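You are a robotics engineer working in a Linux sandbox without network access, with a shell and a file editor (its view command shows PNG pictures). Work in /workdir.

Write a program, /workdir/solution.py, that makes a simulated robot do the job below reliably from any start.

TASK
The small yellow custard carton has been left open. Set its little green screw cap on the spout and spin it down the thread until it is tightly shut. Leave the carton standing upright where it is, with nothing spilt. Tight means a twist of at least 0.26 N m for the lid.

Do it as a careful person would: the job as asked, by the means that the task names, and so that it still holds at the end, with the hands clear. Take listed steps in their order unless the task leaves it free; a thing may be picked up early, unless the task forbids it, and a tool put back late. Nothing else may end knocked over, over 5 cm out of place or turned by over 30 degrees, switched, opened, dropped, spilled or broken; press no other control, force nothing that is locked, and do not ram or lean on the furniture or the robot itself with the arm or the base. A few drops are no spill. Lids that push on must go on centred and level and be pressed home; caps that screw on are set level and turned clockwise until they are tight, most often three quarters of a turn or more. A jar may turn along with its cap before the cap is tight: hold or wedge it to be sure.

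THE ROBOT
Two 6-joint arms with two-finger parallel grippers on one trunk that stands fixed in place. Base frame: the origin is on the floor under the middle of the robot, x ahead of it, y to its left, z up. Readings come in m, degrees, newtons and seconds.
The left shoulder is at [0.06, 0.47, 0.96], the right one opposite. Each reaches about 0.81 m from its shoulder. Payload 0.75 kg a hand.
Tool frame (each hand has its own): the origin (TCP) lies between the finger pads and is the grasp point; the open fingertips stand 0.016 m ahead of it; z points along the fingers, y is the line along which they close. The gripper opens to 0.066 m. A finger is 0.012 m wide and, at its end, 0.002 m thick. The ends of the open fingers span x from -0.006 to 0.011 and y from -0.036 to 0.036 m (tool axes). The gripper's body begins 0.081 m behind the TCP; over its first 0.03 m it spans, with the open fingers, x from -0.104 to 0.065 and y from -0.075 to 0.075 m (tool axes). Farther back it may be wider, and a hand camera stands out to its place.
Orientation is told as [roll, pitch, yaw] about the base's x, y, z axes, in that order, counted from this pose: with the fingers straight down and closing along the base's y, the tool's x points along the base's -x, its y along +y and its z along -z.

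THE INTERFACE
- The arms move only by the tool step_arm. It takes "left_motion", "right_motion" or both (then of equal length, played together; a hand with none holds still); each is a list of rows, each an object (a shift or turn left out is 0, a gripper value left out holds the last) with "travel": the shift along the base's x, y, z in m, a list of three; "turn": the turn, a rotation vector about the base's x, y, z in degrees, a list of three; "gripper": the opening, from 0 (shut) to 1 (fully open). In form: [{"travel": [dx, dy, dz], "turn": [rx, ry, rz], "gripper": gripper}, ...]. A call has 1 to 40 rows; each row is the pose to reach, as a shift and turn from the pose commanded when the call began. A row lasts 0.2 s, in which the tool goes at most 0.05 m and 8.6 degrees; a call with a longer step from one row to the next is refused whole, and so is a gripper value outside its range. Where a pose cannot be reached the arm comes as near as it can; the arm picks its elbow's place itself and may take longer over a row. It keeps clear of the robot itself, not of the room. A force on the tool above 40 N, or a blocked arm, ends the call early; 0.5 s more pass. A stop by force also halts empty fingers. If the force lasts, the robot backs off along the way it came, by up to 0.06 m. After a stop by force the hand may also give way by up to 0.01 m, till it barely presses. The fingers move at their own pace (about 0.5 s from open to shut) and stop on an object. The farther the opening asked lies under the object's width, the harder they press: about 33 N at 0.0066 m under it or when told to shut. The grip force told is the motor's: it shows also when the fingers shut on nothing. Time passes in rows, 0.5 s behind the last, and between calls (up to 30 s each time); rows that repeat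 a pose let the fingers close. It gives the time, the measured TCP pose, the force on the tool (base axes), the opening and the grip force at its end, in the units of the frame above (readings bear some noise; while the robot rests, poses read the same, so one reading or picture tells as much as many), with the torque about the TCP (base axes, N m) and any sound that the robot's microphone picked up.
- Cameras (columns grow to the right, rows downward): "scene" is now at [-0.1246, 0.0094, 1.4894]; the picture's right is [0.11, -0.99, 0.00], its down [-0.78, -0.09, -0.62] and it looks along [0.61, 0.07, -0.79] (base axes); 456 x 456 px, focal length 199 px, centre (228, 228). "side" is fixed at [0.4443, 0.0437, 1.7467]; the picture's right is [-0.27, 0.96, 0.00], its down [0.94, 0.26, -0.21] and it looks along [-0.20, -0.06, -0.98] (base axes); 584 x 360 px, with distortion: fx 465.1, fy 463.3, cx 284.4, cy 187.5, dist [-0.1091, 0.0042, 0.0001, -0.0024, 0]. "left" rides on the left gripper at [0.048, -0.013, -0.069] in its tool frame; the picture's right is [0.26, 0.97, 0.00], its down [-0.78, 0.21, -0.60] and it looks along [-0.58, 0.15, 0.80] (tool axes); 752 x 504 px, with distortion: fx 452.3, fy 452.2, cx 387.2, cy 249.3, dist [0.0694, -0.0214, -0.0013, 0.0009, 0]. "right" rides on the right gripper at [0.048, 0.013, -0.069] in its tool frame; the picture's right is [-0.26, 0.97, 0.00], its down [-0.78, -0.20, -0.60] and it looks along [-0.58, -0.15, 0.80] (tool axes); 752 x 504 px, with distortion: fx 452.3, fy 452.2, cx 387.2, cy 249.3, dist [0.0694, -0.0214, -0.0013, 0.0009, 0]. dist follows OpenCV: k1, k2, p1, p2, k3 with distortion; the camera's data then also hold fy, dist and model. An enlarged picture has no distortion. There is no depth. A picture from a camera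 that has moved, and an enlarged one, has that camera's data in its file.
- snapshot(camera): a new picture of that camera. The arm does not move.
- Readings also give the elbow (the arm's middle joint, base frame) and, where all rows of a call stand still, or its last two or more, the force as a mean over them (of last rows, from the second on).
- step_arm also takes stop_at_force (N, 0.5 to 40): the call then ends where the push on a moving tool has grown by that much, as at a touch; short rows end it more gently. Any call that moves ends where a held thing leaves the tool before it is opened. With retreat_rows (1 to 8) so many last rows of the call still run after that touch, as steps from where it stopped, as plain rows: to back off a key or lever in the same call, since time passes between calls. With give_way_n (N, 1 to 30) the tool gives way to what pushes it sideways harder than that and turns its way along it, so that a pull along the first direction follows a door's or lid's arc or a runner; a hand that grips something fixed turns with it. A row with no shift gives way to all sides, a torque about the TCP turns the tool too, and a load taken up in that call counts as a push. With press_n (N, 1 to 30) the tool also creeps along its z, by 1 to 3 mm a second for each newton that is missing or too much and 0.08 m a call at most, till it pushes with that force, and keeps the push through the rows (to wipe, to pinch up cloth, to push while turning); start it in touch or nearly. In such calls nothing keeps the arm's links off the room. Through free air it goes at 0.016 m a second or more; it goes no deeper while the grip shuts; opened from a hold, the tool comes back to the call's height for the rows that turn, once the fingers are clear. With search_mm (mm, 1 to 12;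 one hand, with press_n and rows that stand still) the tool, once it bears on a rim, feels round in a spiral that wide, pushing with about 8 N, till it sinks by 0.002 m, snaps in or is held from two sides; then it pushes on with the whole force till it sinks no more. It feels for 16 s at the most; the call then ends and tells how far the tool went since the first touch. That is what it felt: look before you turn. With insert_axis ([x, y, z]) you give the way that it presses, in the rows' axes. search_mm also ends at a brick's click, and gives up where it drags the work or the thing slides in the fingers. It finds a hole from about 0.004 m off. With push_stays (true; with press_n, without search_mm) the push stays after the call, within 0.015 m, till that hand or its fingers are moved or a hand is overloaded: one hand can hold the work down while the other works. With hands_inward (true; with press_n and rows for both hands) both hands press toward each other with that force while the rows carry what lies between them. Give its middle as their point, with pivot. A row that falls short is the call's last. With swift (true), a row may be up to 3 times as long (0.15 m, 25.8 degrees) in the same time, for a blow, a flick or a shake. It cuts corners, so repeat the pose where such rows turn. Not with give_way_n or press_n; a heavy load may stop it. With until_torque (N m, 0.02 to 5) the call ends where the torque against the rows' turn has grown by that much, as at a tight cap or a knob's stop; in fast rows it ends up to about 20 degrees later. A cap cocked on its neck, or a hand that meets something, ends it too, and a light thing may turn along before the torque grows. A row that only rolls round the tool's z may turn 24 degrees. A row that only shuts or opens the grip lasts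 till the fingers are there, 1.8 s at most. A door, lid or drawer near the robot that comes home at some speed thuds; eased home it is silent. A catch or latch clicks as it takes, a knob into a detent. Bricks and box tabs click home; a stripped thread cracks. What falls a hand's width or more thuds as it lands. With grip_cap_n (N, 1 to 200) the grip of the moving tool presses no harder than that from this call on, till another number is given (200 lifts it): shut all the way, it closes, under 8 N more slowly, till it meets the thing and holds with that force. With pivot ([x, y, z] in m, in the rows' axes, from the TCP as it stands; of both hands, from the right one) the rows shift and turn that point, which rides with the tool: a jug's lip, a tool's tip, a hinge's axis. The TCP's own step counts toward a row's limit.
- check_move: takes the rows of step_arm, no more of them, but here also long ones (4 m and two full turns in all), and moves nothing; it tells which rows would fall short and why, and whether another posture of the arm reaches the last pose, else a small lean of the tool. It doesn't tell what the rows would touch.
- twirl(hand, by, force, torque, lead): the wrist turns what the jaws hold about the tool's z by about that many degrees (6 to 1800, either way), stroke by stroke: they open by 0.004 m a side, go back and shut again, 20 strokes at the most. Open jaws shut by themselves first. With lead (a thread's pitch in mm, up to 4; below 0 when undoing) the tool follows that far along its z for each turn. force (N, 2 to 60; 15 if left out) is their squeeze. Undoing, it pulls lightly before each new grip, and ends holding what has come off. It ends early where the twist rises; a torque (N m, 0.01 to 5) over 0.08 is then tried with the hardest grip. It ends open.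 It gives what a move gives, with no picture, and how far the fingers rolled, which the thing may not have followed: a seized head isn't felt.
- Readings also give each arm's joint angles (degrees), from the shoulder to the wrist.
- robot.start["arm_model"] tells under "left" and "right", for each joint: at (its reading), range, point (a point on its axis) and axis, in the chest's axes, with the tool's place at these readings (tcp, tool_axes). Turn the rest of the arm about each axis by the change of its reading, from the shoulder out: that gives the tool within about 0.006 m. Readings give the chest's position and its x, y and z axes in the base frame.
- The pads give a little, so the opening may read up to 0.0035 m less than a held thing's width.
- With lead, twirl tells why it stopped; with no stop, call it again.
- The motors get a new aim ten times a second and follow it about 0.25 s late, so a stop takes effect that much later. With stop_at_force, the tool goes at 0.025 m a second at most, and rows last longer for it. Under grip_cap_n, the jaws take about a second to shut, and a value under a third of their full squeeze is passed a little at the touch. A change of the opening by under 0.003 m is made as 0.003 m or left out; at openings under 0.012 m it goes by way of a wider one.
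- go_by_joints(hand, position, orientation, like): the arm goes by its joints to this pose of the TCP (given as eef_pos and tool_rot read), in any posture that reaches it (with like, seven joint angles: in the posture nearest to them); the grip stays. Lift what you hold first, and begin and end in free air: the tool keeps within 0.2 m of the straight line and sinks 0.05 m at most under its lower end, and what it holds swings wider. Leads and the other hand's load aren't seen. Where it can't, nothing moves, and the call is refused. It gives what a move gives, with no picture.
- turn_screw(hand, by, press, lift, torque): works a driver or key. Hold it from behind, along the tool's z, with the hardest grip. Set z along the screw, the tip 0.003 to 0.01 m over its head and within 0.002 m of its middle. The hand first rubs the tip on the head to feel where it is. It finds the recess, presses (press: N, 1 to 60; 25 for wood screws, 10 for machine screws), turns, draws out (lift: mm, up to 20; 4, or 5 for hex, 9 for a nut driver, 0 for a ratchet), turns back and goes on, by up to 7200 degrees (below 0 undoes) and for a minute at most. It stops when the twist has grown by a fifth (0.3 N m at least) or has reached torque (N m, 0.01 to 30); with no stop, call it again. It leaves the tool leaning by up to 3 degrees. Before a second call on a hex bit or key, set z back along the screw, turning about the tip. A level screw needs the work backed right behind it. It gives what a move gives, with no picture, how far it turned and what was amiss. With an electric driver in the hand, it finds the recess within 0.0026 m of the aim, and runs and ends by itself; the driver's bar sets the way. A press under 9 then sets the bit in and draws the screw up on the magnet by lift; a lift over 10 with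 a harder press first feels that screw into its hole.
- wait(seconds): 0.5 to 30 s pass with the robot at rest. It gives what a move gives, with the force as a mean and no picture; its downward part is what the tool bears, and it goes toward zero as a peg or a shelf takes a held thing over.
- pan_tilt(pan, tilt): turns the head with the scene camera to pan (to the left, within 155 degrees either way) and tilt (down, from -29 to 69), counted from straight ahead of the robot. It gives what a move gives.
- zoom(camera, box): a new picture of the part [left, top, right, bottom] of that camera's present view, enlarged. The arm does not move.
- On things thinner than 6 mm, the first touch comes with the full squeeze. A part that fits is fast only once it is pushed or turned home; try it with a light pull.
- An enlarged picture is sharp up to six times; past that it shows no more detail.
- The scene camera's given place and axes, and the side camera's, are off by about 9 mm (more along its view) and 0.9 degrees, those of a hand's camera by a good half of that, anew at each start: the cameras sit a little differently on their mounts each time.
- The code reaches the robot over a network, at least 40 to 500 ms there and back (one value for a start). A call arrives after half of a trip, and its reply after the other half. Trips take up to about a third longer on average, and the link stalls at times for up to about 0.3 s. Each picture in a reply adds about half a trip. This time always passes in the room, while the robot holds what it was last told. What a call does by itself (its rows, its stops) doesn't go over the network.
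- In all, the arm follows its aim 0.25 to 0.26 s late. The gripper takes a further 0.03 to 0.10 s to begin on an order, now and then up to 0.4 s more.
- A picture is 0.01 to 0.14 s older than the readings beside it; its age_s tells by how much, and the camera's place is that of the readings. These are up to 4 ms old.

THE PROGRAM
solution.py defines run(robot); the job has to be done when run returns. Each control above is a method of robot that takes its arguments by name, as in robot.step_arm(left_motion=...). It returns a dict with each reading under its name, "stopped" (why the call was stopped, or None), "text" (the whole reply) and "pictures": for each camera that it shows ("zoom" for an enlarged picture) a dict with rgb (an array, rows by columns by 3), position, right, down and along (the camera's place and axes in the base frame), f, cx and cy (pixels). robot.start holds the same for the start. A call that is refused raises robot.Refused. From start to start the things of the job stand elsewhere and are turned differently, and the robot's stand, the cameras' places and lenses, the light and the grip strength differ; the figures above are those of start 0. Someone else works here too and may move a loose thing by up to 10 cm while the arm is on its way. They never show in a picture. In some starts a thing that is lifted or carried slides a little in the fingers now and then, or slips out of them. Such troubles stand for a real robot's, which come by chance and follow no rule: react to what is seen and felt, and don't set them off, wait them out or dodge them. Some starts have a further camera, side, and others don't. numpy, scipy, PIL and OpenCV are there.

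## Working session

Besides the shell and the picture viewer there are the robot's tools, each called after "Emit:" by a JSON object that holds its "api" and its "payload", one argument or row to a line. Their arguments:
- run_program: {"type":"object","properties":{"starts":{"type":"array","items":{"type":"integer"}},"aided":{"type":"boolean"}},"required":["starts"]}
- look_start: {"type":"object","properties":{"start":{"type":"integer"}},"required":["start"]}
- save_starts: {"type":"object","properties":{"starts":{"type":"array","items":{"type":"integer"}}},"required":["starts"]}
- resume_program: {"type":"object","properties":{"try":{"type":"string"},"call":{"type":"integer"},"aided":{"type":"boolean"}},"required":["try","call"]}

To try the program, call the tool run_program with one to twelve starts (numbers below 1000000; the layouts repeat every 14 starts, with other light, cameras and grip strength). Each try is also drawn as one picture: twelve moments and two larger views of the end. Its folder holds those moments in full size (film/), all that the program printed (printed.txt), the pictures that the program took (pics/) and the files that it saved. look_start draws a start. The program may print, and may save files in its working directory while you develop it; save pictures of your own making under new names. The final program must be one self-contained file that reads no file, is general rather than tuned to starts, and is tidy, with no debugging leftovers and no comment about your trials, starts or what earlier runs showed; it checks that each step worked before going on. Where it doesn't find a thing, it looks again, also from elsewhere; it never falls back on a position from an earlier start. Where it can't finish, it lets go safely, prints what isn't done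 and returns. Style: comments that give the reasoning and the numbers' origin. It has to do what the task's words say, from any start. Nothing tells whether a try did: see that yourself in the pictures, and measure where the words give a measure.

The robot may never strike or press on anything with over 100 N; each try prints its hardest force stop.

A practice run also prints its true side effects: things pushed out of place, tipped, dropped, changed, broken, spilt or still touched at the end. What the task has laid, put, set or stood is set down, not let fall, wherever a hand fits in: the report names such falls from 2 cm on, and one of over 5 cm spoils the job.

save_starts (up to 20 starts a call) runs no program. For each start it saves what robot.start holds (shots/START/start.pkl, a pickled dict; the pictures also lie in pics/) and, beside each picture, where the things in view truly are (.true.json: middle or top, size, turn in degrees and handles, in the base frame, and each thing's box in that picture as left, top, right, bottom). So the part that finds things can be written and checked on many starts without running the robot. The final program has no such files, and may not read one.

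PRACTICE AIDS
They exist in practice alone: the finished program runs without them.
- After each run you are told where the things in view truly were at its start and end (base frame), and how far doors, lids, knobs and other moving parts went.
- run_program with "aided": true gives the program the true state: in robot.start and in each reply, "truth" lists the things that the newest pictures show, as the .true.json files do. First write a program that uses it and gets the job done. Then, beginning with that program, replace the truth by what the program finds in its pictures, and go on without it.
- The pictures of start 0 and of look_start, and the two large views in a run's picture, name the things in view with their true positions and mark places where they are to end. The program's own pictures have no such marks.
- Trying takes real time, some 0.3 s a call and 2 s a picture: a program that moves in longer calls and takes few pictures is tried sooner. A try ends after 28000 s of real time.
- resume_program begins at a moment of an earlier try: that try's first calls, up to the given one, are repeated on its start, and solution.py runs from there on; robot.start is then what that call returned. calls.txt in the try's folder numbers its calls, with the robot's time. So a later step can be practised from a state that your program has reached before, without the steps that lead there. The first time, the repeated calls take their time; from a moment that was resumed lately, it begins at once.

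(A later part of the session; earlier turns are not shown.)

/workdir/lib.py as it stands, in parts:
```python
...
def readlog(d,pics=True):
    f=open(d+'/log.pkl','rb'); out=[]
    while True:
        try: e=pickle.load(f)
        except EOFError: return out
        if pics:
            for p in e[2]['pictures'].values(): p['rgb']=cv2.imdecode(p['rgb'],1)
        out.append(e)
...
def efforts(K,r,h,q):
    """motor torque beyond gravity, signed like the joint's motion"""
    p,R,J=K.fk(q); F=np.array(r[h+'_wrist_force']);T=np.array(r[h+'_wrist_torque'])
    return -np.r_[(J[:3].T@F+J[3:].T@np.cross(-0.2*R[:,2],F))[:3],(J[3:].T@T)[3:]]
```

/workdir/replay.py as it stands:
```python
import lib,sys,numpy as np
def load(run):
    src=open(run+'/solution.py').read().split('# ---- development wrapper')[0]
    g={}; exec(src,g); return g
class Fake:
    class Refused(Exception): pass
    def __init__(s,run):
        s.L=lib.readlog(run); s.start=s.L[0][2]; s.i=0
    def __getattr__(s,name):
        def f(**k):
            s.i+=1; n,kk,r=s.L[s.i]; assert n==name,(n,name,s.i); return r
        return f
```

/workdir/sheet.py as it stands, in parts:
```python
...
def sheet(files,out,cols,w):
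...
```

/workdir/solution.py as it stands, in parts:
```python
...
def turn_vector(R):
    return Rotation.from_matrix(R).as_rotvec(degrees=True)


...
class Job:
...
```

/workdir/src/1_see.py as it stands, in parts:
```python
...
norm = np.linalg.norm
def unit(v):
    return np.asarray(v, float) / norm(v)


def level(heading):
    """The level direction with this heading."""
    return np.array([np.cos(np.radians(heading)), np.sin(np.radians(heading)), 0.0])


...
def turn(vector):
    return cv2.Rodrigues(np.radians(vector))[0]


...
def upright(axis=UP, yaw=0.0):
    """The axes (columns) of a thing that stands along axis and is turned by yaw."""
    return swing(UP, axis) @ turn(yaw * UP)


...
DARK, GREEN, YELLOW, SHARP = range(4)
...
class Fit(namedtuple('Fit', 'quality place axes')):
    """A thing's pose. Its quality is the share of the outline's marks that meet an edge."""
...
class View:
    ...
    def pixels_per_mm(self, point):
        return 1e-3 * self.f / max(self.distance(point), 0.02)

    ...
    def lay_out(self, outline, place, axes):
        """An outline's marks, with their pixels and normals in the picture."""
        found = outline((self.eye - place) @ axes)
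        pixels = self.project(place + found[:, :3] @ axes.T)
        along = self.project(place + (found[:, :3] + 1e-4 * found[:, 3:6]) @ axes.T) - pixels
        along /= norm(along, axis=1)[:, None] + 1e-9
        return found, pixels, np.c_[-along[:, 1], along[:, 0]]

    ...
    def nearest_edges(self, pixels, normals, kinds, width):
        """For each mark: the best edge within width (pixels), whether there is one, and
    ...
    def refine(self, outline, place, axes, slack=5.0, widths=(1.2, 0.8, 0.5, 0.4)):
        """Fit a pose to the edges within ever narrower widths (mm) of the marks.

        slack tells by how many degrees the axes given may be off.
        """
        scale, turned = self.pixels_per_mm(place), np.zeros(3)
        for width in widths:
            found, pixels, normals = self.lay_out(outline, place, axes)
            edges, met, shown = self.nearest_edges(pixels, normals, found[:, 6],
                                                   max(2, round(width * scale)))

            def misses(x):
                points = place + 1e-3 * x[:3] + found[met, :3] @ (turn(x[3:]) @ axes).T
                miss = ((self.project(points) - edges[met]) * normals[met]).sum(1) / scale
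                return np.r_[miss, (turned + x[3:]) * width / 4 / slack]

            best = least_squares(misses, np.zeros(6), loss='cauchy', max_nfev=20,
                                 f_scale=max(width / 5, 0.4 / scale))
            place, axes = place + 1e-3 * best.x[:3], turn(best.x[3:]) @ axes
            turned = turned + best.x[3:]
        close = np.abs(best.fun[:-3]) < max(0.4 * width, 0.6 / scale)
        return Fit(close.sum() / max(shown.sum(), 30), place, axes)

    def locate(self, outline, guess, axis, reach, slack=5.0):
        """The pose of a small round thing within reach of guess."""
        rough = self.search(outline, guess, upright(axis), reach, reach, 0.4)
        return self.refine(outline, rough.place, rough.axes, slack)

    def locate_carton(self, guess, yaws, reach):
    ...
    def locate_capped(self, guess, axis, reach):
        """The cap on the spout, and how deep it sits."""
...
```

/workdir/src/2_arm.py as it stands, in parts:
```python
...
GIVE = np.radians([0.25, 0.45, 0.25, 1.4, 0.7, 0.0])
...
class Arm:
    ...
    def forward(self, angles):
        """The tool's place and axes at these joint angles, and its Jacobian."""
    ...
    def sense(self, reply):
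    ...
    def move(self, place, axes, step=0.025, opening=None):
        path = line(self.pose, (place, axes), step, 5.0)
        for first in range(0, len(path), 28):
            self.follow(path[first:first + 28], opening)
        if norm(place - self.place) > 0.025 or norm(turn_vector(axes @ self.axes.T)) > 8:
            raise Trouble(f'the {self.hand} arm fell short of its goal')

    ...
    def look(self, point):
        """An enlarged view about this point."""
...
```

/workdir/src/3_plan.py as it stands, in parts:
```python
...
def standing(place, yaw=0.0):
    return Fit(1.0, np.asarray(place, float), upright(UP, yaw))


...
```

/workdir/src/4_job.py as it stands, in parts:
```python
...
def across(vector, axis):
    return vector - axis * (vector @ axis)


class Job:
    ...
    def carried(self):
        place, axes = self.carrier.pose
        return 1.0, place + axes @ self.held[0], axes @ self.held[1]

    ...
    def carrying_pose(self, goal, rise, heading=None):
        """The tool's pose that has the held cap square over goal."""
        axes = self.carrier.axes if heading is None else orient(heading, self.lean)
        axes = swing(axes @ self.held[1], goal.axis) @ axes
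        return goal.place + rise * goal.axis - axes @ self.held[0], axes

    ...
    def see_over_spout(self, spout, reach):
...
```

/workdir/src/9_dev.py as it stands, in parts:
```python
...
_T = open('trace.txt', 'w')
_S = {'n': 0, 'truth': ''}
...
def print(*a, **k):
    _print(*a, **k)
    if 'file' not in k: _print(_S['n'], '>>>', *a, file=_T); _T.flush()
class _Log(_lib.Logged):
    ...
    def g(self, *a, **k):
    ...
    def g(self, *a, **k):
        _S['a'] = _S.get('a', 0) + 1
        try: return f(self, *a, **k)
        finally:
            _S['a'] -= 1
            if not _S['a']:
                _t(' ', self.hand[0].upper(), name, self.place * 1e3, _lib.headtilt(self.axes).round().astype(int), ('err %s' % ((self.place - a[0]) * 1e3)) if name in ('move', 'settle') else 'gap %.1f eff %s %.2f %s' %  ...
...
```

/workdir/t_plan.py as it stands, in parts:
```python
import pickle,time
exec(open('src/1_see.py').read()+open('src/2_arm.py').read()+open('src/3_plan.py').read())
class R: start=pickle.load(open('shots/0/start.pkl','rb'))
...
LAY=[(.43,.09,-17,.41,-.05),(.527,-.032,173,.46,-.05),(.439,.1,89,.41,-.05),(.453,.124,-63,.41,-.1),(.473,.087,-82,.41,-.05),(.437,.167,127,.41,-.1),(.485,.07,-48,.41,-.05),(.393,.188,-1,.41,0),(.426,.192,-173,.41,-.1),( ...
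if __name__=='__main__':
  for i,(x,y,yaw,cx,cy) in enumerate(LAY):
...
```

```bash
cd /workdir; cat > an19.py <<'E'
from replay import *
np.set_printoptions(precision=2,suppress=True,linewidth=220)
run='runs/015_start2'; g=load(run); F=Fake(run); A=g['Arm'](F,'left'); turn=g['turn']; tv=g['turn_vector']
d=np.degrees; pf,Rf=A.forward(A.aim)[:2]; pm,Rm=A.pose
for i,(n,k,r) in enumerate(F.L):
    if n=='step_arm' and 'left_motion' in k:
        if 'press_n' in k: break
        row=k['left_motion'][-1]; A.sense(r); p2,R2=A.forward(A.angles+A.efforts*g['GIVE'])[:2]
        B=g['upright'](g['UP'],g['heading_of'](A.place-A.shoulder))
        if i>10: print(i,len(k['left_motion']),'row',np.array(row['travel'])@B*1e3,np.array(row['turn'])@B,'felt change - row',(p2-pf-row['travel'])@B*1e3,(tv(R2@Rf.T@turn(row['turn']).T))@B,'felt-meas before',(pf-pm)@B*1e3,tv(Rf@Rm.T)@B)
        pf,Rf=p2,R2; pm,Rm=A.pose
print(F.L[34][2]['text'])
E
python3 an19.py
```

```text
11 6 row [ 41.94  30.49 -15.43] [-0.33 -1.73  0.57] felt change - row [ 0.53 -4.41 -0.75] [-0.04 -0.06 -0.02] felt-meas before [ -1.7   -0.62 -12.71] [ 0.15  1.26 -0.18]
12 2 row [-2.51  4.77 21.43] [-0.24 -1.51  0.02] felt change - row [0.89 0.93 3.81] [-0.13 -0.3   0.1 ] felt-meas before [ 0.45  0.09 -7.48] [-0.09  0.5  -0.05]
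14 3 row [ -1.97  -5.13 -39.5 ] [ 0.62  2.64 -0.34] felt change - row [-3.33  3.5  -8.41] [ 0.42  0.55 -0.24] felt-meas before [-0.09  0.31 15.66] [-0.44 -1.43 -0.  ]
15 2 row [ 3.06 -3.63  1.73] [-0.39 -0.18  0.41] felt change - row [ 0.74  0.56 -1.49] [0.22 0.32 0.27] felt-meas before [ -3.13  -0.33 -17.85] [ 0.42  1.75 -0.32]
16 2 row [ 0.61 -2.3  27.56] [-0.74 -2.53 -0.43] felt change - row [3.72 0.77 9.21] [-0.2  -0.86  0.13] felt-meas before [ -1.35  -1.43 -17.62] [0.26 1.65 0.02]
17 2 row [-0.57  4.01 -0.64] [0.48 0.01 0.05] felt change - row [ 0.76 -4.86  1.16] [-0.38  0.11 -0.02] felt-meas before [ 2.53  0.13 18.55] [-0.2  -1.87 -0.1 ]
18 2 row [ -1.97   0.82 -18.18] [ 0.85  1.62 -0.28] felt change - row [-1.64  1.49 -3.92] [-0.05  0.21 -0.36] felt-meas before [ 2.43 -0.77 18.16] [-0.05 -1.71 -0.  ]
19 2 row [ 1.53 -0.46  4.73] [-0.65 -0.47  0.78] felt change - row [ 0.56  0.32 -1.39] [ 0.59  0.09 -0.  ] felt-meas before [-1.21  0.59 -2.64] [ 0.16  0.28 -0.21]
21 6 row [-0.91  0.14 -1.11] [ 0.1   0.14 -0.14] felt change - row [ 0.37 -0.83 -0.97] [-0.24  0.09  0.39] felt-meas before [ 1.22 -0.13 -0.1 ] [ 0.16 -0.06  0.04]
22 3 row [ 1.67  0.9  35.9 ] [-0.38 -1.96  0.33] felt change - row [ 1.29 -0.21  9.92] [-0.34 -1.   -0.11] felt-meas before [ 0.45 -1.51 -3.37] [0.01 0.3  0.06]
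24 6 row [-30.51 -24.61  29.08] [-0.07  0.8  -0.03] felt change - row [-0.71 -1.37 -0.92] [ 0.25  0.33 -0.17] felt-meas before [ 2.4  -0.27 25.85] [-0.41 -2.5   0.17]
25 6 row [ 4.08  0.95 89.79] [0.3  1.87 0.1 ] felt change - row [ 1.13  0.31 -2.71] [-0.19  0.03  0.15] felt-meas before [-2.36 -1.75 16.11] [-0.47 -1.31  0.03]
26 8 row [-111.89  136.39   18.59] [  0.44  -1.52 -29.61] felt change - row [-1.39 -1.4  -1.27] [-0.92  0.43 -0.11] felt-meas before [ 1.33 -0.06 -2.71] [-0.07  0.27  0.21]
28 2 row [  5.48   0.19 -19.98] [ 1.21  2.04 -0.17] felt change - row [1.19 1.   0.05] [ 0.04  0.24 -0.01] felt-meas before [-3.2   0.51  4.01] [-0.13 -0.65  0.12]
30 6 row [ 47.75  10.43 -20.16] [-1.74  2.57  0.26] felt change - row [-0.24 -0.23  1.34] [-0.07 -0.51 -0.08] felt-meas before [ 1.19 -0.86 -9.81] [ 0.09  1.02 -0.13]
32 3 row [ -1.75  -3.79 -12.62] [ 0.17  0.64 -0.16] felt change - row [0.74 1.8  0.33] [0.13 0.46 0.02] felt-meas before [ 2.67  0.02 -3.64] [-0.16  0.46  0.05]
34 2 row [-3.46 -1.61 15.13] [-0.09 -2.51 -0.03] felt change - row [-0.93  1.71 -1.23] [-0.06 -0.02  0.2 ] felt-meas before [ 0.07 -0.31 -8.94] [ 0.14  0.87 -0.09]
36 2 row [  6.85  -1.89 -12.77] [-0.34  1.45 -0.05] felt change - row [-0.54  0.18  1.83] [-0.25 -0.47  0.09] felt-meas before [-3.06 -0.38  7.96] [ 0.   -0.97 -0.01]
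38 2 row [-2.45  0.38  7.02] [ 0.51 -0.18 -0.15] felt change - row [ 0.58 -0.76  2.29] [ 0.26 -0.23 -0.35] felt-meas before [ 1.37 -0.16 -3.78] [-0.15  0.52  0.03]
40 2 row [  1.21   2.15 -11.91] [-0.53  0.81  0.19] felt change - row [ 0.61 -1.39 -1.58] [-0.16  0.51 -0.  ] felt-meas before [ 1.41 -0.78  6.83] [ 0.11 -0.7  -0.14]
42 2 row [ 1.17 -0.09  2.75] [ 0.66  1.   -0.32] felt change - row [0.62 1.58 2.13] [ 0.07 -0.49  0.05] felt-meas before [ 2.4   0.84 -4.36] [-0.13  0.32  0.15]
44 3 row [-9.86  1.08 15.95] [-2.2  -2.21  0.16] felt change - row [-1.12 -0.9  -3.49] [ 0.18  0.69 -0.1 ] felt-meas before [ 2.35  1.64 -0.67] [0.16 0.13 0.09]
46 3 row [  6.25  -2.52 -23.02] [ 1.82  1.65 -0.4 ] felt change - row [ 0.19  1.17 -3.03] [-0.33  0.3   0.28] felt-meas before [-3.27  0.88  6.49] [-0.07 -0.76  0.17]
48 2 row [ 3.48 -0.57  7.99] [ 0.14 -0.52 -0.03] felt change - row [ 0.02 -0.36  6.68] [ 0.64 -0.73 -0.01] felt-meas before [  0.34  -0.29 -12.77] [ 0.07  1.27 -0.05]
clock: 39.1
left_eef_pos: [0.4371, 0.1069, 1.0417]
left_tool_rot: [-2.2, -42.6, -43.4]
left_wrist_force: [13.1, -11.7, 3.3]
left_wrist_torque: [0.25, 0.25, -0.02]
left_finger_gap: 0.026
left_gripper_force: 32.8
left_joint angles: [43.0, 6.9, 0.0, 95.0, 4.3, 35.6, -3.9]
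left_elbow: [0.1298, 0.405, 1.251]
right_eef_pos: [0.2971, -0.425, 1.1291]
right_tool_rot: [1.2, -25.9, 19.7]
right_wrist_force: [2.6, 0.3, 0.9]
right_wrist_torque: [-0.03, 0.06, -0.03]
right_finger_gap: 0.066
right_gripper_force: 0.0
right_joint angles: [4.4, -37.2, 0.0, 113.0, 7.9, 79.5, -15.4]
right_elbow: [-0.0739, -0.4798, 1.2349]
left joints allow a turn about the tool's z of: [170.0, -180.0]
chest position: [-0.0, -0.0, 0.9599]
chest axes: [[1.0, 0.0, 0.0], [0.0, 1.0, 0.0], [0.0, 0.0, 1.0]]
head pan, tilt: [14.7, 44.5]
```

```bash
cd /workdir; cat > exp.sh <<'E'
#!/bin/bash
# solution.py = library + experiment file
cd /workdir; cat src/[1-4]_*.py src/9_dev.py $1 > solution.py; python3 -m py_compile solution.py
E
chmod +x exp.sh; cat > e1.py <<'E'
def run(robot):
    robot=_Log(robot); robot.start['arm_model']=_lib.readlog('/workdir/runs/015_start2',False)[0][2]['arm_model']
    job=Job(robot); A=job.arms[0]; d=np.degrees
    np.set_printoptions(precision=2,suppress=True,linewidth=220)
    aim=A.aim.copy()
    def nudge(j,a,n=2):
        nonlocal aim
        p,R,_=A.forward(aim); aim=aim+np.radians(a)*np.eye(6)[j]; p2,R2,_=A.forward(aim); q=A.angles
        r=robot.step_arm(left_motion=[{'travel':(p2-p).tolist(),'turn':turn_vector(R2@R.T).tolist()}]*n); A.sense(r)
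        print(j,a,'moved',d(A.angles-q),'eff',A.efforts,file=_T)
    for i in range(4): nudge(0,0)
    for j,a,n in ((4,.2,5),(2,.2,7),(1,.3,10),(0,.08,6)):
        for s in (1,-1):
            for i in range(n): nudge(j,a*s)
    _T.flush()
E
./exp.sh e1.py
```

```text
(no output)
```

Emit:
{"api": "resume_program", "payload": {
  "try": "015_start2",
  "call": 28
}}

```text
start 2: the program ran to its end; ended at 91 s after 60 calls; force stops 0; side effects: passata carton/cap is still touched; picture: runs/016_start2/film.png
truly, at the start (base frame, m): custard carton middle [0.439, 0.1, 0.956], turned 89.0 degrees; lid middle [0.41, -0.05, 0.895], turned 90.0 degrees; mug middle [0.609, 0.063, 1.294], turned -122.0 degrees; soup bowl middle [0.664, -0.107, 1.281], turned -89.0 degrees; fruit bowl middle [0.55, 0.5, 0.932], turned 90.0 degrees; apple middle [0.66, -0.1, 0.923], turned -170.0 degrees; apple middle [0.66, 0.0, 0.92], turned 140.0 degrees
truly, at the end (base frame, m): custard carton middle [0.439, 0.1, 0.956], turned 89.0 degrees; lid middle [0.403, 0.126, 1.057], turned 59.0 degrees; apple middle [0.66, 0.1, 0.92], turned 90.0 degrees; mug middle [0.609, 0.063, 1.294], turned -122.0 degrees; mug middle [0.61, 0.231, 1.294], turned -129.0 degrees; apple middle [0.66, 0.0, 0.92], turned 140.0 degrees; apple middle [0.66, -0.1, 0.923], turned -170.0 degrees; mug middle [0.729, 0.062, 1.294], turned -127.0 degrees; soup bowl middle [0.664, -0.107, 1.281], turned -89.0 degrees; mug middle [0.613, 0.395, 1.294], turned -120.0 degrees; mug middle [0.731, 0.228, 1.294], turned -127.0 degrees; soup bowl middle [0.668, -0.308, 1.281], turned -90.0 degrees; fruit bowl middle [0.55, 0.5, 0.932], turned 90.0 degrees; apple middle [0.66, -0.2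, 0.92], turned -120.0 degrees
truly, parts that move: dresser top drawer slides from 0 (shut) to 300 (open) mm: 0 at the start, 0 to 0 on the way, 0 at the end; dresser third drawer slides from 0 (shut) to 300 (open) mm: 0 at the start, 0 to 0 on the way, 0 at the end
```

```bash
cd /workdir; cat runs/016*/trace.txt
```

```text
0 0 moved [ 0.02  0.04 -0.06 -0.03  0.11  0.04] eff [ 0.24  1.73  1.26 -0.12 -0.38 -0.09]
0 0 moved [-0.    0.01  0.05  0.   -0.06 -0.  ] eff [ 0.5   1.6   1.28 -0.03 -0.33 -0.02]
0 0 moved [-0.02 -0.02  0.06  0.03 -0.04 -0.04] eff [ 0.64  1.39  0.78 -0.07 -0.3  -0.03]
0 0 moved [ 0.01  0.02  0.02 -0.01 -0.04  0.02] eff [ 0.33  1.79  1.85 -0.02 -0.38 -0.01]
4 0.2 moved [ 0.01 -0.01  0.05 -0.01 -0.04  0.02] eff [ 0.4   1.14  1.26 -0.01 -0.37 -0.01]
4 0.2 moved [ 0.01 -0.01  0.09  0.11 -0.08 -0.16] eff [ 0.19  1.13  1.08 -0.02 -0.35 -0.01]
4 0.2 moved [ 0.02  0.18 -0.06 -0.08  0.68  0.01] eff [ 0.05  1.53 -0.89 -0.07 -0.   -0.05]
4 0.2 moved [ 0.04 -0.    0.   -0.21 -0.    0.19] eff [-0.26  0.88  0.48 -0.03 -0.01 -0.04]
4 0.2 moved [-0.01  0.    0.    0.01  0.2  -0.02] eff [ 0.17  0.66 -0.55 -0.08  0.29 -0.05]
4 -0.2 moved [-0.08  0.02 -0.05  0.26  0.02 -0.27] eff [ 0.02  0.84  0.56  0.08 -0.4   0.08]
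4 -0.2 moved [-0.01  0.01 -0.03  0.01  0.02 -0.02] eff [-0.25  0.72 -0.89  0.06 -0.08  0.02]
4 -0.2 moved [-0.04  0.01 -0.03  0.04  0.02 -0.06] eff [-0.3   0.61 -1.83  0.03  0.35  0.02]
4 -0.2 moved [-0.01  0.    0.06  0.2  -0.76 -0.17] eff [-0.28  0.67 -0.45  0.09  0.23  0.06]
4 -0.2 moved [ 0.01  0.03 -0.08 -0.02  0.15  0.02] eff [-0.13  0.75 -1.5   0.09  0.33  0.06]
2 0.2 moved [-0.03  0.01 -0.02  0.15  0.   -0.22] eff [-0.29  0.99  1.25  0.1  -0.34  0.08]
2 0.2 moved [-0.02 -0.01  0.22  0.04 -0.3  -0.05] eff [ 0.25  0.95  2.01  0.03 -0.38  0.03]
2 0.2 moved [ 0.06  0.01  0.38 -0.47  0.01  0.36] eff [ 0.23  0.69  2.11 -0.05 -0.4  -0.03]
2 0.2 moved [-0.04 -0.01  0.17  0.04 -0.16 -0.06] eff [ 0.54  0.26  1.87 -0.07 -0.38 -0.05]
2 0.2 moved [-0.02  0.01  0.05  0.24  0.14 -0.13] eff [-0.5   0.24  1.19  0.12  0.15  0.11]
2 0.2 moved [ 0.01  0.03  0.08 -0.02 -0.    0.02] eff [-0.2   0.88  1.93  0.1  -0.29  0.07]
2 0.2 moved [ 0.05 -0.01  0.37 -0.29 -0.07  0.2 ] eff [ 0.47  0.01  0.55 -0.07  0.07 -0.02]
2 -0.2 moved [ 0.02  0.    0.02 -0.03 -0.02  0.04] eff [ 0.12  0.61 -0.87  0.01  0.33  0.01]
2 -0.2 moved [ 0.    0.01 -0.06 -0.    0.15  0.  ] eff [-0.08  0.68 -1.91  0.07  0.11  0.04]
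2 -0.2 moved [-0.06 -0.04 -0.19  0.07  0.03 -0.1 ] eff [-0.27  1.13 -2.21  0.07  0.36  0.05]
2 -0.2 moved [ 0.03  0.08 -0.32  0.29  0.05  0.  ] eff [-0.37  1.28 -0.88  0.06 -0.37  0.04]
2 -0.2 moved [ 0.01 -0.02 -0.11 -0.01 -0.06  0.02] eff [-0.58  0.9  -2.39  0.09  0.33  0.06]
2 -0.2 moved [ 0.01  0.01 -0.12 -0.39  0.01  0.03] eff [ 0.11  0.94 -1.52 -0.11 -0.16 -0.09]
2 -0.2 moved [-0.01 -0.02 -0.32  0.02  0.04 -0.02] eff [-0.1   1.22 -2.53 -0.04  0.36 -0.03]
1 0.3 moved [ 0.    0.02 -0.05 -0.    0.02  0.  ] eff [ 0.22  1.65  0.01 -0.09 -0.39 -0.07]
1 0.3 moved [-0.13  0.34 -0.09  0.54  0.05 -0.47] eff [-0.51  1.28 -1.26  0.1   0.22  0.07]
1 0.3 moved [-0.05  0.21 -0.02  0.05  0.01 -0.08] eff [-0.16  1.51 -0.12  0.08 -0.42  0.05]
1 0.3 moved [-0.02  0.5  -0.07 -0.08 -0.23 -0.1 ] eff [ 0.28  1.52  0.19 -0.1  -0.26 -0.05]
1 0.3 moved [ 0.    0.29  0.07  0.27 -0.05 -0.07] eff [-0.33  1.54 -0.12  0.09  0.09  0.06]
1 0.3 moved [-0.01 -0.01  0.09  0.03 -0.28 -0.03] eff [-0.41  2.1   2.05  0.12 -0.42  0.08]
1 0.3 moved [ 0.04  0.4  -0.05 -0.19  0.35  0.25] eff [-0.11  1.09 -0.33  0.01  0.24 -0.01]
1 0.3 moved [ 0.01  0.15 -0.01 -0.06 -0.24 -0.02] eff [ 0.07  1.78  1.87 -0.09 -0.43 -0.06]
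1 0.3 moved [-0.03  0.53 -0.03  0.02  0.31 -0.04] eff [-0.08  1.57 -0.24 -0.03  0.05 -0.04]
1 0.3 moved [-0.01  0.11  0.06  0.02 -0.37 -0.03] eff [ 0.42  1.9   1.81 -0.06 -0.4  -0.01]
1 -0.3 moved [ 0.06  0.07 -0.02 -0.07  0.15  0.1 ] eff [-0.04  0.54 -0.14  0.06  0.37  0.02]
1 -0.3 moved [ 0.   -0.01  0.02 -0.01  0.19  0.01] eff [-0.05 -0.21 -0.06 -0.   -0.06  0.  ]
1 -0.3 moved [-0.01  0.03 -0.05  0.01  0.22 -0.01] eff [ 0.27 -0.19  0.12 -0.11 -0.35 -0.07]
1 -0.3 moved [ 0.03 -0.02  0.02 -0.26 -0.1   0.15] eff [ 0.33 -0.87 -1.65 -0.09  0.33 -0.06]
1 -0.3 moved [-0.05 -0.   -0.02  0.29  0.02 -0.2 ] eff [ 0.06 -1.97 -0.26  0.1  -0.33  0.08]
1 -0.3 moved [ 0.01 -0.02  0.   -0.02  0.12  0.02] eff [-0.49 -2.67 -1.92  0.09  0.3   0.05]
1 -0.3 moved [ 0.04 -0.34 -0.02 -0.21 -0.04  0.21] eff [ 0.44 -2.38  1.03 -0.12 -0.33 -0.1 ]
1 -0.3 moved [ 0.02 -0.1  -0.04 -0.02  0.05  0.04] eff [-0.04 -2.64 -0.27 -0.03 -0.32 -0.03]
1 -0.3 moved [-0.1  -0.31  0.06  0.24 -0.15 -0.34] eff [ 0.18 -3.45 -1.63 -0.07  0.31 -0.04]
1 -0.3 moved [ 0.03 -0.43 -0.07 -0.03  0.1   0.05] eff [ 0.49 -2.81 -0.13 -0.08 -0.23 -0.04]
0 0.08 moved [ 0.03 -0.01 -0.05 -0.21  0.05  0.2 ] eff [ 0.42 -2.13  0.06 -0.11 -0.35 -0.07]
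0 0.08 moved [ 0.08 -0.03  0.05 -0.09 -0.11  0.14] eff [ 0.64 -2.53 -0.   -0.08 -0.22 -0.05]
0 0.08 moved [ 0.13 -0.03 -0.    0.02  0.03  0.08] eff [ 0.38 -1.95 -0.46 -0.05 -0.08 -0.04]
0 0.08 moved [-0.   -0.05  0.04  0.   -0.1  -0.  ] eff [ 0.43 -2.04 -0.81 -0.04 -0.03 -0.03]
0 0.08 moved [ 0.26 -0.03 -0.06 -0.43  0.09  0.61] eff [ 0.51 -1.61 -0.54 -0.08 -0.25 -0.04]
0 0.08 moved [ 0.01  0.01 -0.03  0.63  0.02 -0.79] eff [-0.7  -2.49 -0.57  0.13 -0.02  0.09]
0 -0.08 moved [-0.01 -0.03  0.04  0.13 -0.11 -0.18] eff [-0.82 -2.23 -0.59  0.08  0.05  0.05]
0 -0.08 moved [-0.02 -0.01 -0.03 -0.28  0.04  0.51] eff [ 0.15 -0.99  0.43 -0.11 -0.3  -0.07]
0 -0.08 moved [ 0.06  0.01 -0.05 -0.07  0.04  0.1 ] eff [-0.24 -1.51  0.03  0.03 -0.24  0.03]
0 -0.08 moved [-0.36 -0.03 -0.    0.41  0.04 -0.59] eff [-0.27 -1.8  -0.1   0.1  -0.15  0.08]
0 -0.08 moved [-0.07 -0.06  0.08 -0.04 -0.12  0.05] eff [-0.5  -1.47  1.3   0.08 -0.39  0.05]
0 -0.08 moved [-0.15 -0.01  0.01  0.18  0.   -0.26] eff [-0.69 -2.41 -0.11  0.1  -0.04  0.07]
```

```bash
cd /workdir; cat > show.py <<'E'
import sys,cv2,sheet,numpy as np
from replay import *
def show(run,calls,out='v/a.png',cols=2,w=700,patch=None):
    g=load(run); F=Fake(run); V=g['View']; old=V.refine; ims={}
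    def refine(self,outline,place,axes,*a,**k):
        f=old(self,outline,place,axes,*a,**k)
        if F.i in calls: ims.setdefault(F.i,[self,{}])[1][outline.__name__]=(outline,f)
        return f
    V.refine=refine; g['print']=lambda *a:None
    class Stop(BaseException): pass
    oi=V.__init__
    def init(self,*a,**k):
        if F.i>max(calls): raise Stop
        oi(self,*a,**k)
    V.__init__=init
    try: g['run'](F)
    except (Stop,IndexError): pass
    L=[]
    for i,(v,fits) in ims.items():
        im=np.clip(v.rgb[...,::-1],0,255).astype(np.uint8).copy(); im[v.hidden>0]=im[v.hidden>0]*0.8+np.array([0,0,30])
        for outline,f in fits.values():
            found,px,nr=v.lay_out(outline,f.place,f.axes); e,met,shown=v.nearest_edges(px,nr,found[:,6],max(2,round(0.4*v.pixels_per_mm(f.place))))
            for u,m,s in zip(px,met,shown):
                if s: cv2.circle(im,tuple(np.round(u).astype(int).tolist()),2,(255,255,0) if m else (0,0,255),-1)
        cv2.putText(im,str(i),(5,25),0,0.8,(0,255,255),2); L.append(im)
    sheet.sheet(L,out,cols,w)
if __name__=='__main__': show(sys.argv[1],[int(a) for a in sys.argv[2:]])
E
python3 show.py runs/015_start2 31 43 47 51
```

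```text
(no output)
```

View /workdir/v/a.png

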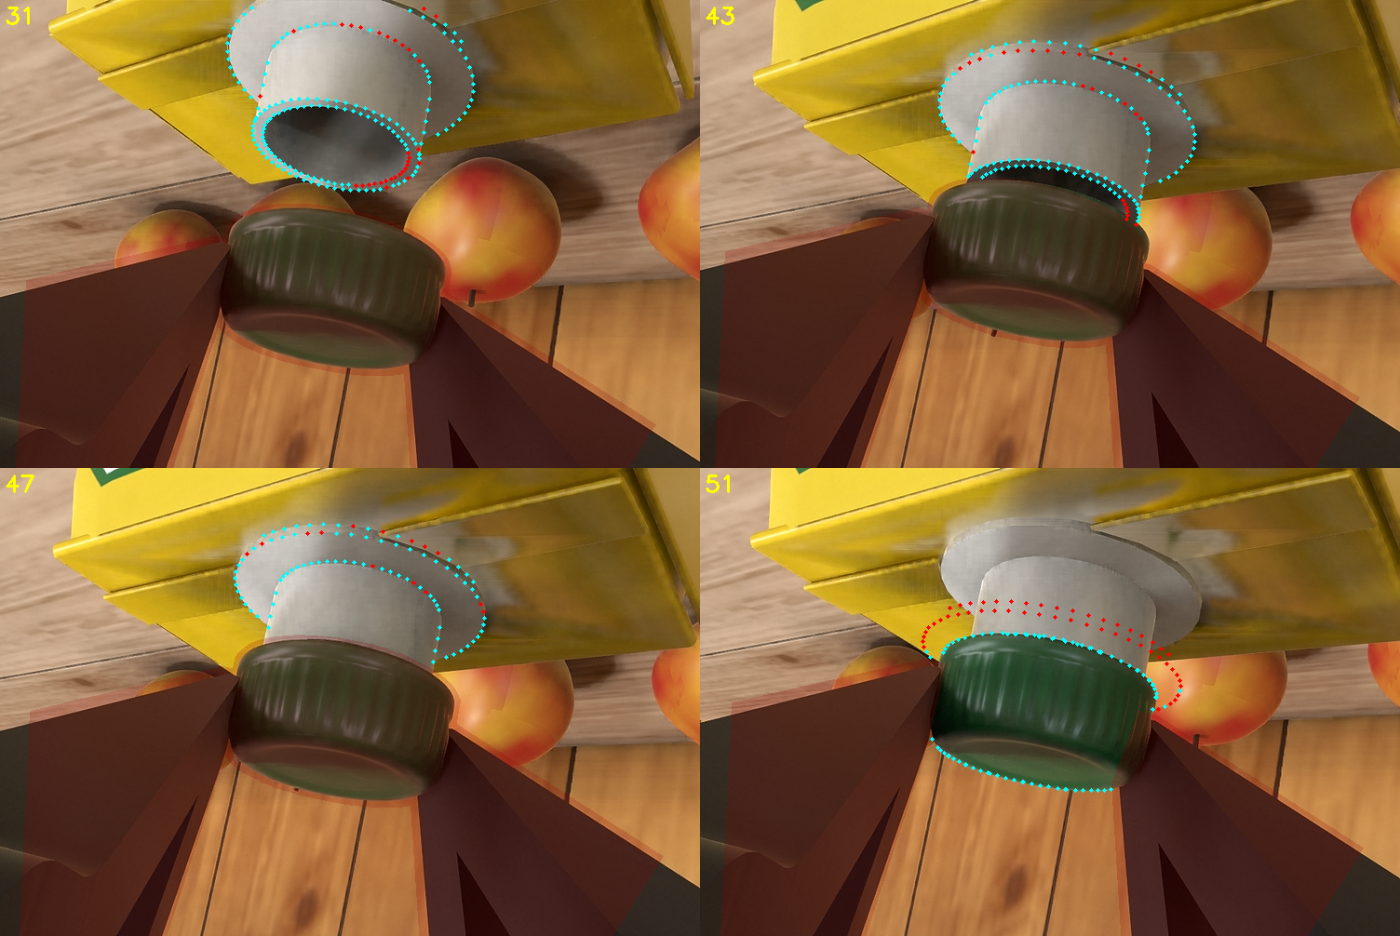

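```bash
cd /workdir; python3 - <<'E'
s=open('src/1_see.py').read()
s=s.replace('''        close = np.abs(best.fun[:-3]) < max(0.4 * width, 0.6 / scale)
        return Fit(close.sum() / max(shown.sum(), 30), place, axes)
''','''        met[met] = np.abs(best.fun[:-3]) < max(0.4 * width, 0.6 / scale)
        # Cap and spout are judged apart, so that a clear cap cannot vouch for the spout.
        parts = [part for part in (found[:, 6] == GREEN, found[:, 6] != GREEN) if part.any()]
        return Fit(min(met[part].sum() / max(shown[part].sum(), 30) for part in parts), place, axes)
''')
s=s.replace('''        return self.refine(outline, rough.place, rough.axes, slack)
''','''        return max((self.refine(outline, place, rough.axes, slack) for place in (guess, rough.place)),
                   key=quality_of)
''')
open('src/1_see.py','w').write(s)
s=open('src/9_dev.py').read()
s+='''
class _Stop(BaseException): pass
class _Hybrid:
    """replays the first n calls of a logged try, then goes live"""
    def __init__(s, live, tryname, n, stop=False):
        s._L = _lib.readlog('/workdir/runs/' + tryname); s._live, s._n, s._i, s._stop = live, n, 0, stop
        s.start, s.Refused = s._L[0][2], live.Refused
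    def __getattr__(s, name):
        def f(**k):
            if s._i == s._n and s._stop: s._stop = False; raise _Stop
            s._i += 1
            if s._i > s._n: return getattr(s._live, name)(**k)
            n, kk, r = s._L[s._i]; assert n == name, (n, name, s._i); return r
        return f
def _job_at(robot, tryname, n):
    job = Job(_Log(_Hybrid(robot, tryname, n, True)))
    try:
        for step in (job.get_ready, job.put_cap_on, job.tighten, job.put_back): step()
    except _Stop: pass
    return job
'''
open('src/9_dev.py','w').write(s)
E
cat > e2.py <<'E'
def run(robot):
    job=_job_at(robot,'015_start2',33); A=job.carrier
    cap,spout=job.see_over_spout(standing([.4404,.1008,1.0174])._replace(axes=upright(unit([.054,-.017,1]))),0.008)
    def miss():
        d=job.carried()[1]-spout.place; return np.r_[across(d,spout.axis)[:2],d@spout.axis]*1e3
    rng=np.random.default_rng(0)
    for i in range(12):
        off=np.zeros(3) if i<5 else level(rng.uniform(0,360))*0.001
        goal=spout._replace(place=spout.place+off)
        for n in range(12):
            A.move(*job.carrying_pose(goal,0.002),step=0.005); m=miss()
            if norm(m[:2]-off[:2]*1e3)<0.6 and 0.3<m[2]<3: break
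        A.move(*job.carrying_pose(goal,-0.0035),step=0.0015); m2=miss()
        c,d=A.look(job.carried()[1]).locate_capped(*job.carried()[1:],0.006)
        print(i,n,m,'->',m2,'depth %.1f q %.2f'%(d*1e3,c.quality),A.efforts[:3],_S['truth'])
        A.move(*job.carrying_pose(goal,0.008),step=0.003)
        cap,spout=job.see_over_spout(spout,0.008)
E
./exp.sh e2.py
```

```text
(no output)
```

Emit:
{"api": "resume_program", "payload": {
  "try": "015_start2",
  "call": 33,
  "aided": true
}}

```text
start 2: the program ran to its end; ended at 177 s after 137 calls; force stops 0; side effects: passata carton/cap is still touched; picture: runs/017_start2/film.png
truly, at the start (base frame, m): custard carton middle [0.439, 0.1, 0.956], turned 89.0 degrees; lid middle [0.41, -0.05, 0.895], turned 90.0 degrees; mug middle [0.609, 0.063, 1.294], turned -122.0 degrees; soup bowl middle [0.664, -0.107, 1.281], turned -89.0 degrees; fruit bowl middle [0.55, 0.5, 0.932], turned 90.0 degrees; apple middle [0.66, -0.1, 0.923], turned -170.0 degrees; apple middle [0.66, 0.0, 0.92], turned 140.0 degrees
truly, at the end (base frame, m): custard carton middle [0.42, 0.109, 0.956], turned 88.0 degrees; lid middle [0.423, 0.105, 1.04], turned 55.0 degrees; apple middle [0.66, 0.1, 0.92], turned 90.0 degrees; apple middle [0.66, 0.0, 0.92], turned 140.0 degrees; mug middle [0.609, 0.063, 1.294], turned -122.0 degrees; mug middle [0.61, 0.231, 1.294], turned -129.0 degrees; apple middle [0.66, -0.1, 0.923], turned -170.0 degrees; mug middle [0.729, 0.062, 1.294], turned -127.0 degrees; soup bowl middle [0.664, -0.107, 1.281], turned -89.0 degrees; apple middle [0.66, -0.2, 0.92], turned -120.0 degrees; mug middle [0.731, 0.228, 1.294], turned -127.0 degrees; soup bowl middle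 [0.668, -0.308, 1.281], turned -90.0 degrees; mug middle [0.613, 0.395, 1.294], turned -120.0 degrees; fruit bowl middle [0.55, 0.5, 0.932], turned 90.0 degrees
0 4 [ 0.4 -0.1  2.1] -> [ 0.9  0.4 -1.3] depth 0.4 q 0.13 [0.5 2.9 3.5] lid [ 440  100 1029] y59 t0 cus [439 100 957] y89 t0
1 1 [0.1 0.4 0.5] -> [ 1.3 -0.2  0.1] depth 1.2 q 0.46 [0.2 0.3 3.2] lid [ 439  101 1029] y57 t1 cus [440 100 957] y89 t1
2 11 [ 0.7 -0.7  3.9] -> [ 1.3  0.4 -4. ] depth 4.5 q 0.49 [0.1 2.3 2.5] lid [ 439  101 1024] y58 t1 cus [439 101 957] y88 t1
3 11 [0.3 0.  0.9] -> [-0.4 -0.2 -4.8] depth 4.5 q 0.48 [-0.1  0.   2.7] lid [ 434  104 1024] y58 t0 cus [433 103 957] y88 t0
4 11 [ 0.5  1.7 -0.1] -> [ 1.3 -1.3 -0.3] depth 1.1 q 0.18 [0.3 2.5 3.9] lid [ 431  105 1029] y58 t1 cus [432 104 957] y88 t1
5 0 [-0.6 -1.3  0.5] -> [ 0.2 -1.6  0.3] depth 0.0 q 0.14 [0.6 1.3 3.5] lid [ 431  104 1029] y58 t1 cus [432 105 957] y88 t0
6 8 [-0.1  1.3  2.3] -> [ 1.7 -0.   0.2] depth 1.2 q 0.16 [-0.5  2.9  1.7] lid [ 432  106 1028] y55 t2 cus [432 105 957] y88 t1
7 5 [1.5 0.3 2.3] -> [ 1.   0.  -3.9] depth 4.6 q 0.54 [0.2 2.2 2.9] lid [ 431  105 1024] y54 t0 cus [431 105 957] y87 t0
8 6 [ 1.1 -0.5  0.9] -> [ 1.2 -0.4 -2.9] depth 3.4 q 0.49 [-0.2 -0.1  2.1] lid [ 427  105 1025] y55 t1 cus [427 105 956] y88 t0
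9 4 [ 0.5 -1.3  1.4] -> [-0.1 -0.3 -4.3] depth 4.5 q 0.51 [0.4 0.4 1.4] lid [ 427  105 1024] y55 t0 cus [427 106 957] y87 t0
10 7 [ 0.9 -0.4  2.2] -> [ 1.8 -1.6  0.5] depth 8.5 q 0.15 [0.  4.1 2.2] lid [ 426  105 1028] y55 t1 cus [425 107 957] y87 t0
11 8 [-0.6 -0.6  2.7] -> [ 0.2 -0.9 -3.7] depth 4.5 q 0.54 [0.5 2.1 3.5] lid [ 424  106 1024] y55 t1 cus [424 106 957] y87 t1
```

```bash
cd /workdir; cat > e2.py <<'E'
def run(robot):
    job=_job_at(robot,'015_start2',33); A=job.carrier
    cap,spout=job.see_over_spout(standing([.4404,.1008,1.0174])._replace(axes=upright(unit([.054,-.017,1]))),0.008)
    def miss():
        d=job.carried()[1]-spout.place; return np.r_[across(d,spout.axis)[:2],d@spout.axis]*1e3
    rng=np.random.default_rng(0)
    for i in range(16):
        off=level(rng.uniform(0,360))*0.0015
        goal=spout._replace(place=spout.place+off)
        A.move(*job.carrying_pose(goal,0.004),step=0.005)
        A.move(*job.carrying_pose(goal,-0.002),step=0.0015); m=miss(); txt=''
        if m[2]>-2:
            if i%2:
                r=A.robot.step_arm(left_motion=[{}]*6,press_n=3,search_mm=3,insert_axis=(-spout.axis).tolist()); A.sense(r); A.aim=A.angles+A.efforts*GIVE
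                txt='search '+str([l for l in r['text'].split('\n') if not l.startswith(('left','right','chest','head'))])
            else:
                for n in range(8):
                    A.move(*job.carrying_pose(spout,-0.003),step=0.002); txt+=str(miss())
                    if miss()[2]<-2: break
        m2=miss()
        c,d=A.look(job.carried()[1]).locate_capped(*job.carried()[1:],0.006)
        print(i,m,txt,'->',m2,'depth %.1f q %.2f'%(d*1e3,c.quality),_S['truth'])
        A.move(*job.carrying_pose(goal,0.010),step=0.003)
        cap,spout=job.see_over_spout(spout,0.012)
E
./exp.sh e2.py
```

```text
(no output)
```

Emit:
{"api": "resume_program", "payload": {
  "try": "015_start2",
  "call": 33,
  "aided": true
}}

```text
start 2: the program ran to its end; ended at 257 s after 107 calls; force stops 0; side effects: passata carton/cap is still touched; picture: runs/018_start2/film.png
truly, at the start (base frame, m): custard carton middle [0.439, 0.1, 0.956], turned 89.0 degrees; lid middle [0.41, -0.05, 0.895], turned 90.0 degrees; mug middle [0.609, 0.063, 1.294], turned -122.0 degrees; soup bowl middle [0.664, -0.107, 1.281], turned -89.0 degrees; fruit bowl middle [0.55, 0.5, 0.932], turned 90.0 degrees; apple middle [0.66, -0.1, 0.923], turned -170.0 degrees; apple middle [0.66, 0.0, 0.92], turned 140.0 degrees
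truly, at the end (base frame, m): custard carton middle [0.411, 0.134, 0.956], turned 85.0 degrees; lid middle [0.414, 0.133, 1.041], turned 55.0 degrees; apple middle [0.66, 0.1, 0.92], turned 90.0 degrees; apple middle [0.66, 0.0, 0.92], turned 140.0 degrees; mug middle [0.609, 0.063, 1.294], turned -122.0 degrees; mug middle [0.61, 0.231, 1.294], turned -129.0 degrees; apple middle [0.66, -0.1, 0.923], turned -170.0 degrees; mug middle [0.729, 0.062, 1.294], turned -127.0 degrees; fruit bowl middle [0.55, 0.5, 0.932], turned 90.0 degrees; mug middle [0.613, 0.395, 1.294], turned -120.0 degrees; mug middle [0.731, 0.228, 1.294], turned -127.0 degrees; soup bowl middle [0.664, -0.107, 1.281], turned -89.0 degrees; soup bowl middle [0.668, -0.308, 1.281], turned -90.0 degrees; apple middle [0.66, -0.2, 0.92], turned -120.0 degrees
 q 0.19 lid [ 438  100 1028] y60 t1 cus [439 100 956] y89 t0
1 [0.3 0.9 0.2] search ['clock: 74.2', 'the left tool went since the first touch: [0.0034, -0.002, -0.0046]'] -> [ 4.  -1.6 -4.2] depth 5.0 q 0.45 lid [ 442  100 1024] y59 t1 cus [441 100 957] y89 t1
2 [ 1.3 -0.2 -4.5]  -> [ 1.3 -0.2 -4.5] depth 4.5 q 0.45 lid [ 439  105 1024] y59 t1 cus [438 105 957] y88 t1
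3 [ 2.2  0.7 -0.1] search ['clock: 102.8', 'the left tool went since the first touch: [0.0001, 0.0022, -0.0044]'] -> [ 2.4  2.  -4.5] depth 4.5 q 0.45 lid [ 436  109 1024] y58 t1 cus [435 109 957] y87 t1
4 [ 1.4 -2.6 -0.2] [-0.9  2.5 -2.2] -> [-0.9  2.5 -2.2] depth 2.5 q 0.24 lid [ 430  115 1027] y58 t1 cus [430 113 957] y86 t1
5 [ 0.4 -0.9 -4.2]  -> [ 0.4 -0.9 -4.2] depth 4.5 q 0.49 lid [ 431  112 1024] y58 t1 cus [431 112 957] y86 t0
6 [-1.7 -1.8 -0.7] [ 0.7  0.8 -1.8][ 0.3  0.2 -2.4] -> [ 0.3  0.2 -2.4] depth 2.1 q 0.42 lid [ 427  114 1027] y55 t1 cus [428 113 956] y86 t0
7 [ 0.  -2.3  0.9] search ['clock: 144.7', 'the left tool went since the first touch: [-0.0002, 0.0, -0.0005]'] -> [ 0.2 -2.7  0.5] depth 0.0 q 0.12 lid [ 427  112 1028] y55 t1 cus [428 113 957] y86 t0
8 [-1.1 -0.2 -0.4] [ 1.7 -0.3 -0.2][ 0.5 -0.  -0.4][-0.4  1.1 -4.7] -> [-0.4  1.1 -4.7] depth 4.5 q 0.44 lid [ 427  115 1024] y56 t0 cus [427 115 956] y86 t0
9 [ 1.4 -0.2 -1. ] search ['clock: 177.0', 'the left tool went since the first touch: [0.0003, -0.0002, -0.0006]'] -> [ 3.2 -1.  -4.6] depth 4.4 q 0.45 lid [ 427  116 1024] y57 t1 cus [426 116 957] y86 t1
10 [ 1.3 -2.1 -0.2] [-1.1  0.1 -1.3][ 0.8  1.1 -3.5] -> [ 0.8  1.1 -3.5] depth 3.5 q 0.38 lid [ 423  119 1025] y56 t3 cus [422 120 957] y85 t0
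11 [ 3.4 -1.8  3.2] search ['clock: 207.3', 'the left tool went since the first touch: [0.0001, 0.0004, -0.001]'] -> [ 3.9 -1.3  2.3] depth 1.5 q 0.05 lid [ 425  120 1028] y57 t4 cus [422 120 956] y85 t0
12 [-0.7 -3.  -0.4] [-0.8 -1.4 -0.4][ 0.1 -0.8  0.1][-0.5 -1.2 -0.3][-0.8 -1.6 -0.3][-0.2 -1.3 -0.3][ 0.1  1.  -4.4] -> [ 0.1  1.  -4.4] depth 4.5 q 0.45 lid [ 421  122 1024] y55 t1 cus [422 121 957] y85 t1
13 [ 1.2  0.4 -3.7]  -> [ 1.2  0.4 -3.7] depth 4.5 q 0.45 lid [ 421  126 1024] y55 t1 cus [420 126 957] y85 t1
14 [ 1.5 -1.5 -4.6]  -> [ 1.5 -1.5 -4.6] depth 4.6 q 0.40 lid [ 417  127 1024] y55 t1 cus [416 127 957] y85 t1
15 [ 0.8 -0.5 -0.5] search ['clock: 254.2', 'the left tool went since the first touch: [0.0001, -0.0005, -0.0009]'] -> [ 1.7 -0.8 -4.7] depth 4.5 q 0.46 lid [ 414  130 1024] y56 t0 cus [413 130 957] y86 t0
```

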